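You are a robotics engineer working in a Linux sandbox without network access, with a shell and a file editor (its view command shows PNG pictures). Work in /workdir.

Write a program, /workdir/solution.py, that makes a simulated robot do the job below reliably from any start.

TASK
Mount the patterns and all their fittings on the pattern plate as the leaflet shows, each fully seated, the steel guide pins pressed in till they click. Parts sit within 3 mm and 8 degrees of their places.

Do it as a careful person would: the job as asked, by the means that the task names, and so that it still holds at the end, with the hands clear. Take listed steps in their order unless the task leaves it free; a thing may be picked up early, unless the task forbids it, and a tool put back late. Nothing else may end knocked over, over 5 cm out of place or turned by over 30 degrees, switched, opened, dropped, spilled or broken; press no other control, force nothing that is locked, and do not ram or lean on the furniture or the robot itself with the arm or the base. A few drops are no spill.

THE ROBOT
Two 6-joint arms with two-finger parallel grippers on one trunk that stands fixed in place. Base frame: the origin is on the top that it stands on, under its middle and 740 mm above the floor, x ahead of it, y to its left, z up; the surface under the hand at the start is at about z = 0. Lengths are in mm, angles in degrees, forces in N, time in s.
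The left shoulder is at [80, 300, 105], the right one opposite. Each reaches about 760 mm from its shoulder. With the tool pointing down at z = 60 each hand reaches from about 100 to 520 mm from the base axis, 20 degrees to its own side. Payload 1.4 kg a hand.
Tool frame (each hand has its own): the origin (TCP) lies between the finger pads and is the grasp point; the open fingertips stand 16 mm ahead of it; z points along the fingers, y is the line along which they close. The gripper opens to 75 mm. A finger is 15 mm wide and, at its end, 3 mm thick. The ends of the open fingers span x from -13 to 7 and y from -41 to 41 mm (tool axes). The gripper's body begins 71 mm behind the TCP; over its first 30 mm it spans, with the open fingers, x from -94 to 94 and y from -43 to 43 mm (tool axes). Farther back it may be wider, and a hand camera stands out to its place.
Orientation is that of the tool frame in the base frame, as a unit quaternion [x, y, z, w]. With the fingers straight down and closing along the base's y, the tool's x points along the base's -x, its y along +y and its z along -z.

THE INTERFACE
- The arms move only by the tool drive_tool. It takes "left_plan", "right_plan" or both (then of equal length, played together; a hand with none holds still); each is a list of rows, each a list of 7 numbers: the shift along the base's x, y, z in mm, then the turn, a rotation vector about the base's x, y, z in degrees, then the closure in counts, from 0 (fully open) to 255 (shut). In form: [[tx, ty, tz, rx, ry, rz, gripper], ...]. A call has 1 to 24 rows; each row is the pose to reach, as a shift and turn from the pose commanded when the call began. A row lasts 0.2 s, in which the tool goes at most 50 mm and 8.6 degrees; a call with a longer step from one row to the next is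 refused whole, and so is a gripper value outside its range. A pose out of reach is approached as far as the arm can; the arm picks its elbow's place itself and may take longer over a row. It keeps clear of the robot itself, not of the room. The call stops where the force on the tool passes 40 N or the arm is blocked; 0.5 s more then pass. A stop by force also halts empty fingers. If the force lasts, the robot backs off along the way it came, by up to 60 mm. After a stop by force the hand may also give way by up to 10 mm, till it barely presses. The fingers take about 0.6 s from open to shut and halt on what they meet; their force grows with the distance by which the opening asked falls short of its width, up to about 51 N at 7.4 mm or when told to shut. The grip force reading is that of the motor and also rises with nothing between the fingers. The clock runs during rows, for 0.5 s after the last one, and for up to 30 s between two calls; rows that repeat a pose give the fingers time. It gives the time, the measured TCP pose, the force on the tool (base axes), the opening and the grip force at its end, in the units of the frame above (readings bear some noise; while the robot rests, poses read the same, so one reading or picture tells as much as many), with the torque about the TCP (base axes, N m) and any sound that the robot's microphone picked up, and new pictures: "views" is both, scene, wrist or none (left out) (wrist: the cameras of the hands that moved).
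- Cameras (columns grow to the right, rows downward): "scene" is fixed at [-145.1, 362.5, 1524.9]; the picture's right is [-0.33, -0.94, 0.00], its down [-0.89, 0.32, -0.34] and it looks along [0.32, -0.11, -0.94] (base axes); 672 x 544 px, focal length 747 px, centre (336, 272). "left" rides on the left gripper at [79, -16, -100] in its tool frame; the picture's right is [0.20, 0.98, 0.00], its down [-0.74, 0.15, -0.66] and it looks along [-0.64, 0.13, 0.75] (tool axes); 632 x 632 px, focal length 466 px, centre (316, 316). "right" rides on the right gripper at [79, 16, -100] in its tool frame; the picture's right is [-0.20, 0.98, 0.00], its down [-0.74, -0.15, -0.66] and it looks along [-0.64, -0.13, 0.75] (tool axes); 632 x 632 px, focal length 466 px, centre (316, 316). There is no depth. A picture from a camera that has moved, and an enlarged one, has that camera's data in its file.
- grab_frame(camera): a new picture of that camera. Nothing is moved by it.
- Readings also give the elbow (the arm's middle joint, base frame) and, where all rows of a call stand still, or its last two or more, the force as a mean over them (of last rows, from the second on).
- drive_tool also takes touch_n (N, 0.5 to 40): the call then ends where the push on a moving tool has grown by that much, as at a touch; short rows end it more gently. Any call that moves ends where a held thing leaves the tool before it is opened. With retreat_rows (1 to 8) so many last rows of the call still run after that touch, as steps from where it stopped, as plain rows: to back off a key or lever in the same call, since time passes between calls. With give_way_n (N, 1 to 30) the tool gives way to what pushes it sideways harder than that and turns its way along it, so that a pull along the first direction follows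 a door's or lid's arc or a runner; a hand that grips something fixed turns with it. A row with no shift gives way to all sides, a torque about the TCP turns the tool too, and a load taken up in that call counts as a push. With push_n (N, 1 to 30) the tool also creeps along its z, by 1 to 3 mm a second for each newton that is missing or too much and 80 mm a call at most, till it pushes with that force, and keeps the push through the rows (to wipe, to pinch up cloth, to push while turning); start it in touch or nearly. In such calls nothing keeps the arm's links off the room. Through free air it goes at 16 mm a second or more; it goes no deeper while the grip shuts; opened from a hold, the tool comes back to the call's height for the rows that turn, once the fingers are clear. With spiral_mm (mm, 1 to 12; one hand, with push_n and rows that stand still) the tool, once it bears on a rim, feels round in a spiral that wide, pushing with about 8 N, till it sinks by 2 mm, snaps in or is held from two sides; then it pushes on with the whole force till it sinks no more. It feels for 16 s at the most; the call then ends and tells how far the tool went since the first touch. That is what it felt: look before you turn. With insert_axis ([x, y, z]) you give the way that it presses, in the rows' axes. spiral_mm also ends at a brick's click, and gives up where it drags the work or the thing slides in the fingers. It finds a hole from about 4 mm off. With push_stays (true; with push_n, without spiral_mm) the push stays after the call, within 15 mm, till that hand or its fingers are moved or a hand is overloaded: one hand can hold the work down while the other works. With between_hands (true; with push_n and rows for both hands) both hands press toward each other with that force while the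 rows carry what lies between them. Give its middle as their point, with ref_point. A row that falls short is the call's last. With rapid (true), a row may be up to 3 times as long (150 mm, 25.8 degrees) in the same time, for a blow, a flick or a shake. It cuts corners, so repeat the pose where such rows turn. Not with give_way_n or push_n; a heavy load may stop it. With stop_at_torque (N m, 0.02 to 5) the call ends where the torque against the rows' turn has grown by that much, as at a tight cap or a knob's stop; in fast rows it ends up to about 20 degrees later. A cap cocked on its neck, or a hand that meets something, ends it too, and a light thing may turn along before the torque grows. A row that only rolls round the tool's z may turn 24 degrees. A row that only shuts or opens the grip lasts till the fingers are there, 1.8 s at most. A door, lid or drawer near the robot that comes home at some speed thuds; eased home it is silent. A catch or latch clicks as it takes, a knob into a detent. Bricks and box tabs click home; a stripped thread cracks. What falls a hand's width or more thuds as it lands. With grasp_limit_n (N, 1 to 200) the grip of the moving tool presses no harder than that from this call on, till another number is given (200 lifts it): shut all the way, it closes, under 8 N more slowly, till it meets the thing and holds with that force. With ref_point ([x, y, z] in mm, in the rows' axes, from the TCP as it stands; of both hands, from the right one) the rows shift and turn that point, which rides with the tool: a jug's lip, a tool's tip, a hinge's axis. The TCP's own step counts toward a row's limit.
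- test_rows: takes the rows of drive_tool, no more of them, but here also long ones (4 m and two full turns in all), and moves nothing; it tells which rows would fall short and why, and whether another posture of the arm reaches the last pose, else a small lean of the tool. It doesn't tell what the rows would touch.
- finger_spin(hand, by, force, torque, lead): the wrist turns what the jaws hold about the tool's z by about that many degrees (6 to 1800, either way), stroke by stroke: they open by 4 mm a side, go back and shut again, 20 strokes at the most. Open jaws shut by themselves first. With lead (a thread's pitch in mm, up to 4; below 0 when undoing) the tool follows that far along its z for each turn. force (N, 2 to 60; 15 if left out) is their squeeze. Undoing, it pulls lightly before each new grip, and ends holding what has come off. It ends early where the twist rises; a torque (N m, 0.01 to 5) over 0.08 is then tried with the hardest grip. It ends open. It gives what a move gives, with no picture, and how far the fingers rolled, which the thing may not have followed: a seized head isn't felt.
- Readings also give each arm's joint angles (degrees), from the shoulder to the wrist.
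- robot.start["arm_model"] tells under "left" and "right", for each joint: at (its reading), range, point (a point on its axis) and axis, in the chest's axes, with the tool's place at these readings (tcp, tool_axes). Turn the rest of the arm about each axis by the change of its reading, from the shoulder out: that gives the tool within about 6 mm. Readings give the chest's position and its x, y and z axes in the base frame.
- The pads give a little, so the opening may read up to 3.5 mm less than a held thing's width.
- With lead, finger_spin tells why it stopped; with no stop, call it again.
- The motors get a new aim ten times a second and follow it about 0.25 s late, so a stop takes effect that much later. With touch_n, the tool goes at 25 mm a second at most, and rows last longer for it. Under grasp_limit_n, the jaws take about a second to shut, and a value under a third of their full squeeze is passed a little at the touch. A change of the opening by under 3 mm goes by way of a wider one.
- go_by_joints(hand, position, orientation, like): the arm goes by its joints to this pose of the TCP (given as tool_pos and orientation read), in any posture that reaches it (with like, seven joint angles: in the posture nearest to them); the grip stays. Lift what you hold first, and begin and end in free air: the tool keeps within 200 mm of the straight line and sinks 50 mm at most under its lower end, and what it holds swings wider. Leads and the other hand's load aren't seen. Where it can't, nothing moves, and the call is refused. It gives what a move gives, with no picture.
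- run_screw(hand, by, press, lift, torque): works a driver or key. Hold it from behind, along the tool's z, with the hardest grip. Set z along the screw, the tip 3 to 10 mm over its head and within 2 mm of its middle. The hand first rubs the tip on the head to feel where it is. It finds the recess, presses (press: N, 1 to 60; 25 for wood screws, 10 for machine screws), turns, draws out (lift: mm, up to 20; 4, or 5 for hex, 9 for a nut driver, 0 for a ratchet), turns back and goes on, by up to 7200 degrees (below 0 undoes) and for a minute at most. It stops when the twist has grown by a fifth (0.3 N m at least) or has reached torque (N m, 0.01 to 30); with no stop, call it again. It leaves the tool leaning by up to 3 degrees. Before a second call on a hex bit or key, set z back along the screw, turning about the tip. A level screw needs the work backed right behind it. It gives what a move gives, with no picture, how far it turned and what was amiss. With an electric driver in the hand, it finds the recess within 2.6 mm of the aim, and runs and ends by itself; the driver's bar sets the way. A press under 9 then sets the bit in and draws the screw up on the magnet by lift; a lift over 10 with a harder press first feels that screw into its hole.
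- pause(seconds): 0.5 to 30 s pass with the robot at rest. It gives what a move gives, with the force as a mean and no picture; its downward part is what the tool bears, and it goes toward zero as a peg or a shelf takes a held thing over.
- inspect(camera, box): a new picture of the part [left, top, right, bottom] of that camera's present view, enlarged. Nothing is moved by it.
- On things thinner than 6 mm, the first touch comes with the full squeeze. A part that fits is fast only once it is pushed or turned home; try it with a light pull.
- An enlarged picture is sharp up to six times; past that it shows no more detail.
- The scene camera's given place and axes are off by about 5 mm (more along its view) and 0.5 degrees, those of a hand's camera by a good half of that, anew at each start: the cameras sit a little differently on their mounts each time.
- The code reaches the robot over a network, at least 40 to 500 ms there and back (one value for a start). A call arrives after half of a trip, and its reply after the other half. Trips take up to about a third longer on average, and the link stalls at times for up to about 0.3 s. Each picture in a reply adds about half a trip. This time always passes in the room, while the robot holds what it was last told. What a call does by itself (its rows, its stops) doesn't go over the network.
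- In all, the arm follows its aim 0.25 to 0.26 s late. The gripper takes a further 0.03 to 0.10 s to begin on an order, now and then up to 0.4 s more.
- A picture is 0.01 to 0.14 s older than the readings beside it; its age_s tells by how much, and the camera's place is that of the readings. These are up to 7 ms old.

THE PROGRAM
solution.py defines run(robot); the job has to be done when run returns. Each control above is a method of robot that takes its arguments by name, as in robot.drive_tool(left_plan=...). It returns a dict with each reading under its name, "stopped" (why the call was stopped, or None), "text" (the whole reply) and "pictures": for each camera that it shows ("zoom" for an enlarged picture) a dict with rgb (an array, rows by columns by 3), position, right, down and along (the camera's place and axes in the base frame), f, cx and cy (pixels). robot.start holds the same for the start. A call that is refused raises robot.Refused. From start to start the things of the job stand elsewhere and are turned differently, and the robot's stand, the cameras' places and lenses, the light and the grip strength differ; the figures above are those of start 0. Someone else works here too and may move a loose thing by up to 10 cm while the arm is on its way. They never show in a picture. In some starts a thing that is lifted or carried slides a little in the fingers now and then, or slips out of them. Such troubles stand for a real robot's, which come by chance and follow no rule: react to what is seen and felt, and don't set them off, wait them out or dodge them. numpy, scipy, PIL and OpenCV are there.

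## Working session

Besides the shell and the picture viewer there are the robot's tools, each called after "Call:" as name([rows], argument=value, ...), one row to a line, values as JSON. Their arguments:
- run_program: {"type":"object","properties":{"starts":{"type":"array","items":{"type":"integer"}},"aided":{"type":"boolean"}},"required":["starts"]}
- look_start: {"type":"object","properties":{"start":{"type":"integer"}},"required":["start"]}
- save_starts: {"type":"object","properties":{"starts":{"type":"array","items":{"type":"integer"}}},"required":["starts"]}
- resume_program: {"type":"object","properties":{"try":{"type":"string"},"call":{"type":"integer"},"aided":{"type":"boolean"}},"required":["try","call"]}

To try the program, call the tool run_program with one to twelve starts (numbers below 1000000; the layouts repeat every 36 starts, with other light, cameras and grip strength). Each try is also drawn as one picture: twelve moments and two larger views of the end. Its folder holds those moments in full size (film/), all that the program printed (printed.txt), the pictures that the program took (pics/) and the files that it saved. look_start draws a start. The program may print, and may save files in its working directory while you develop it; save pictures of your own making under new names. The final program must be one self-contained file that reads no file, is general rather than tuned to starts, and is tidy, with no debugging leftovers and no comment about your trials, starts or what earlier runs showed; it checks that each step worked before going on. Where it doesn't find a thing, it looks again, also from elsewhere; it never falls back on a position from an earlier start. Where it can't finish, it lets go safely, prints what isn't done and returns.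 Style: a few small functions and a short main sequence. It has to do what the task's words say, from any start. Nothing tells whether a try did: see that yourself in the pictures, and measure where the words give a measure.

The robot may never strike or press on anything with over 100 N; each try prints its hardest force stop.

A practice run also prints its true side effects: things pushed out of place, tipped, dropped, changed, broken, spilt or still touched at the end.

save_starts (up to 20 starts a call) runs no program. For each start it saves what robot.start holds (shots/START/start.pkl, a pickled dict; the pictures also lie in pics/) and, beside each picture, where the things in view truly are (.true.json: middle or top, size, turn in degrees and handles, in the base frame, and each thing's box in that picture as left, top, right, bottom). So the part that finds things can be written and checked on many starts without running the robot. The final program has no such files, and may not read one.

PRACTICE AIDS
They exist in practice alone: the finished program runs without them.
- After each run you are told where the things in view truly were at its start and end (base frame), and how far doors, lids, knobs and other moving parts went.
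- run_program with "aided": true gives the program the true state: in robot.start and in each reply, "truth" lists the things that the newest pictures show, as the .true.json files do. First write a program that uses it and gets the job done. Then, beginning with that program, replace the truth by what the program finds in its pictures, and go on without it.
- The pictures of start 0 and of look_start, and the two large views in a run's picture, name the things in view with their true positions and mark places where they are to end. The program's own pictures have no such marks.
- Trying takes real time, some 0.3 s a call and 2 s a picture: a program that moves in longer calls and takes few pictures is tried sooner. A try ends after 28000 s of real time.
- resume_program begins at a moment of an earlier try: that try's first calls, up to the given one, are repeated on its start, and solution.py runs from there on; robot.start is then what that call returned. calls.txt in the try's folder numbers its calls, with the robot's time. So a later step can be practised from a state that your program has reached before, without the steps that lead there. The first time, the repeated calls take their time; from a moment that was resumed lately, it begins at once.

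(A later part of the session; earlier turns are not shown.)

View /workdir/v/a.png

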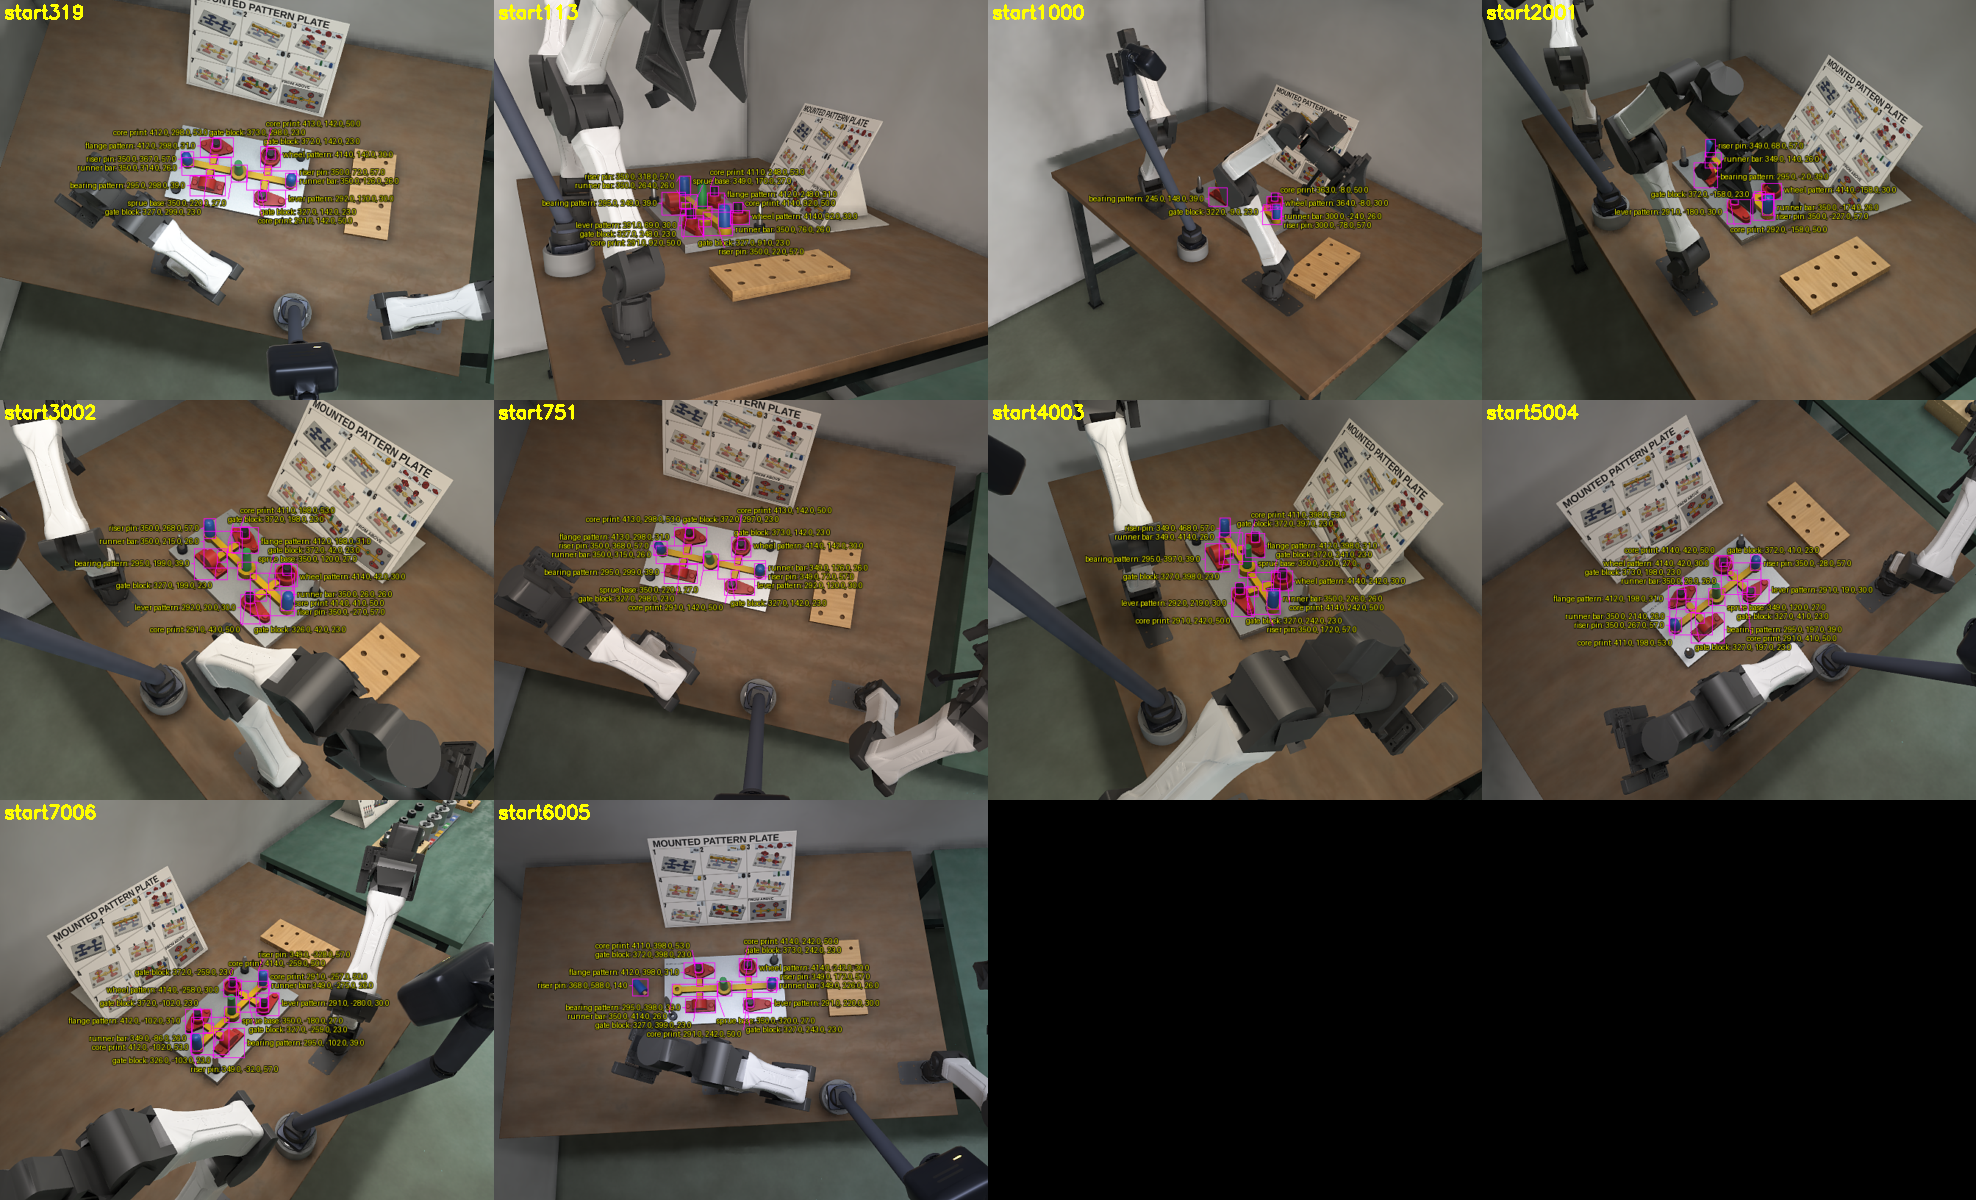

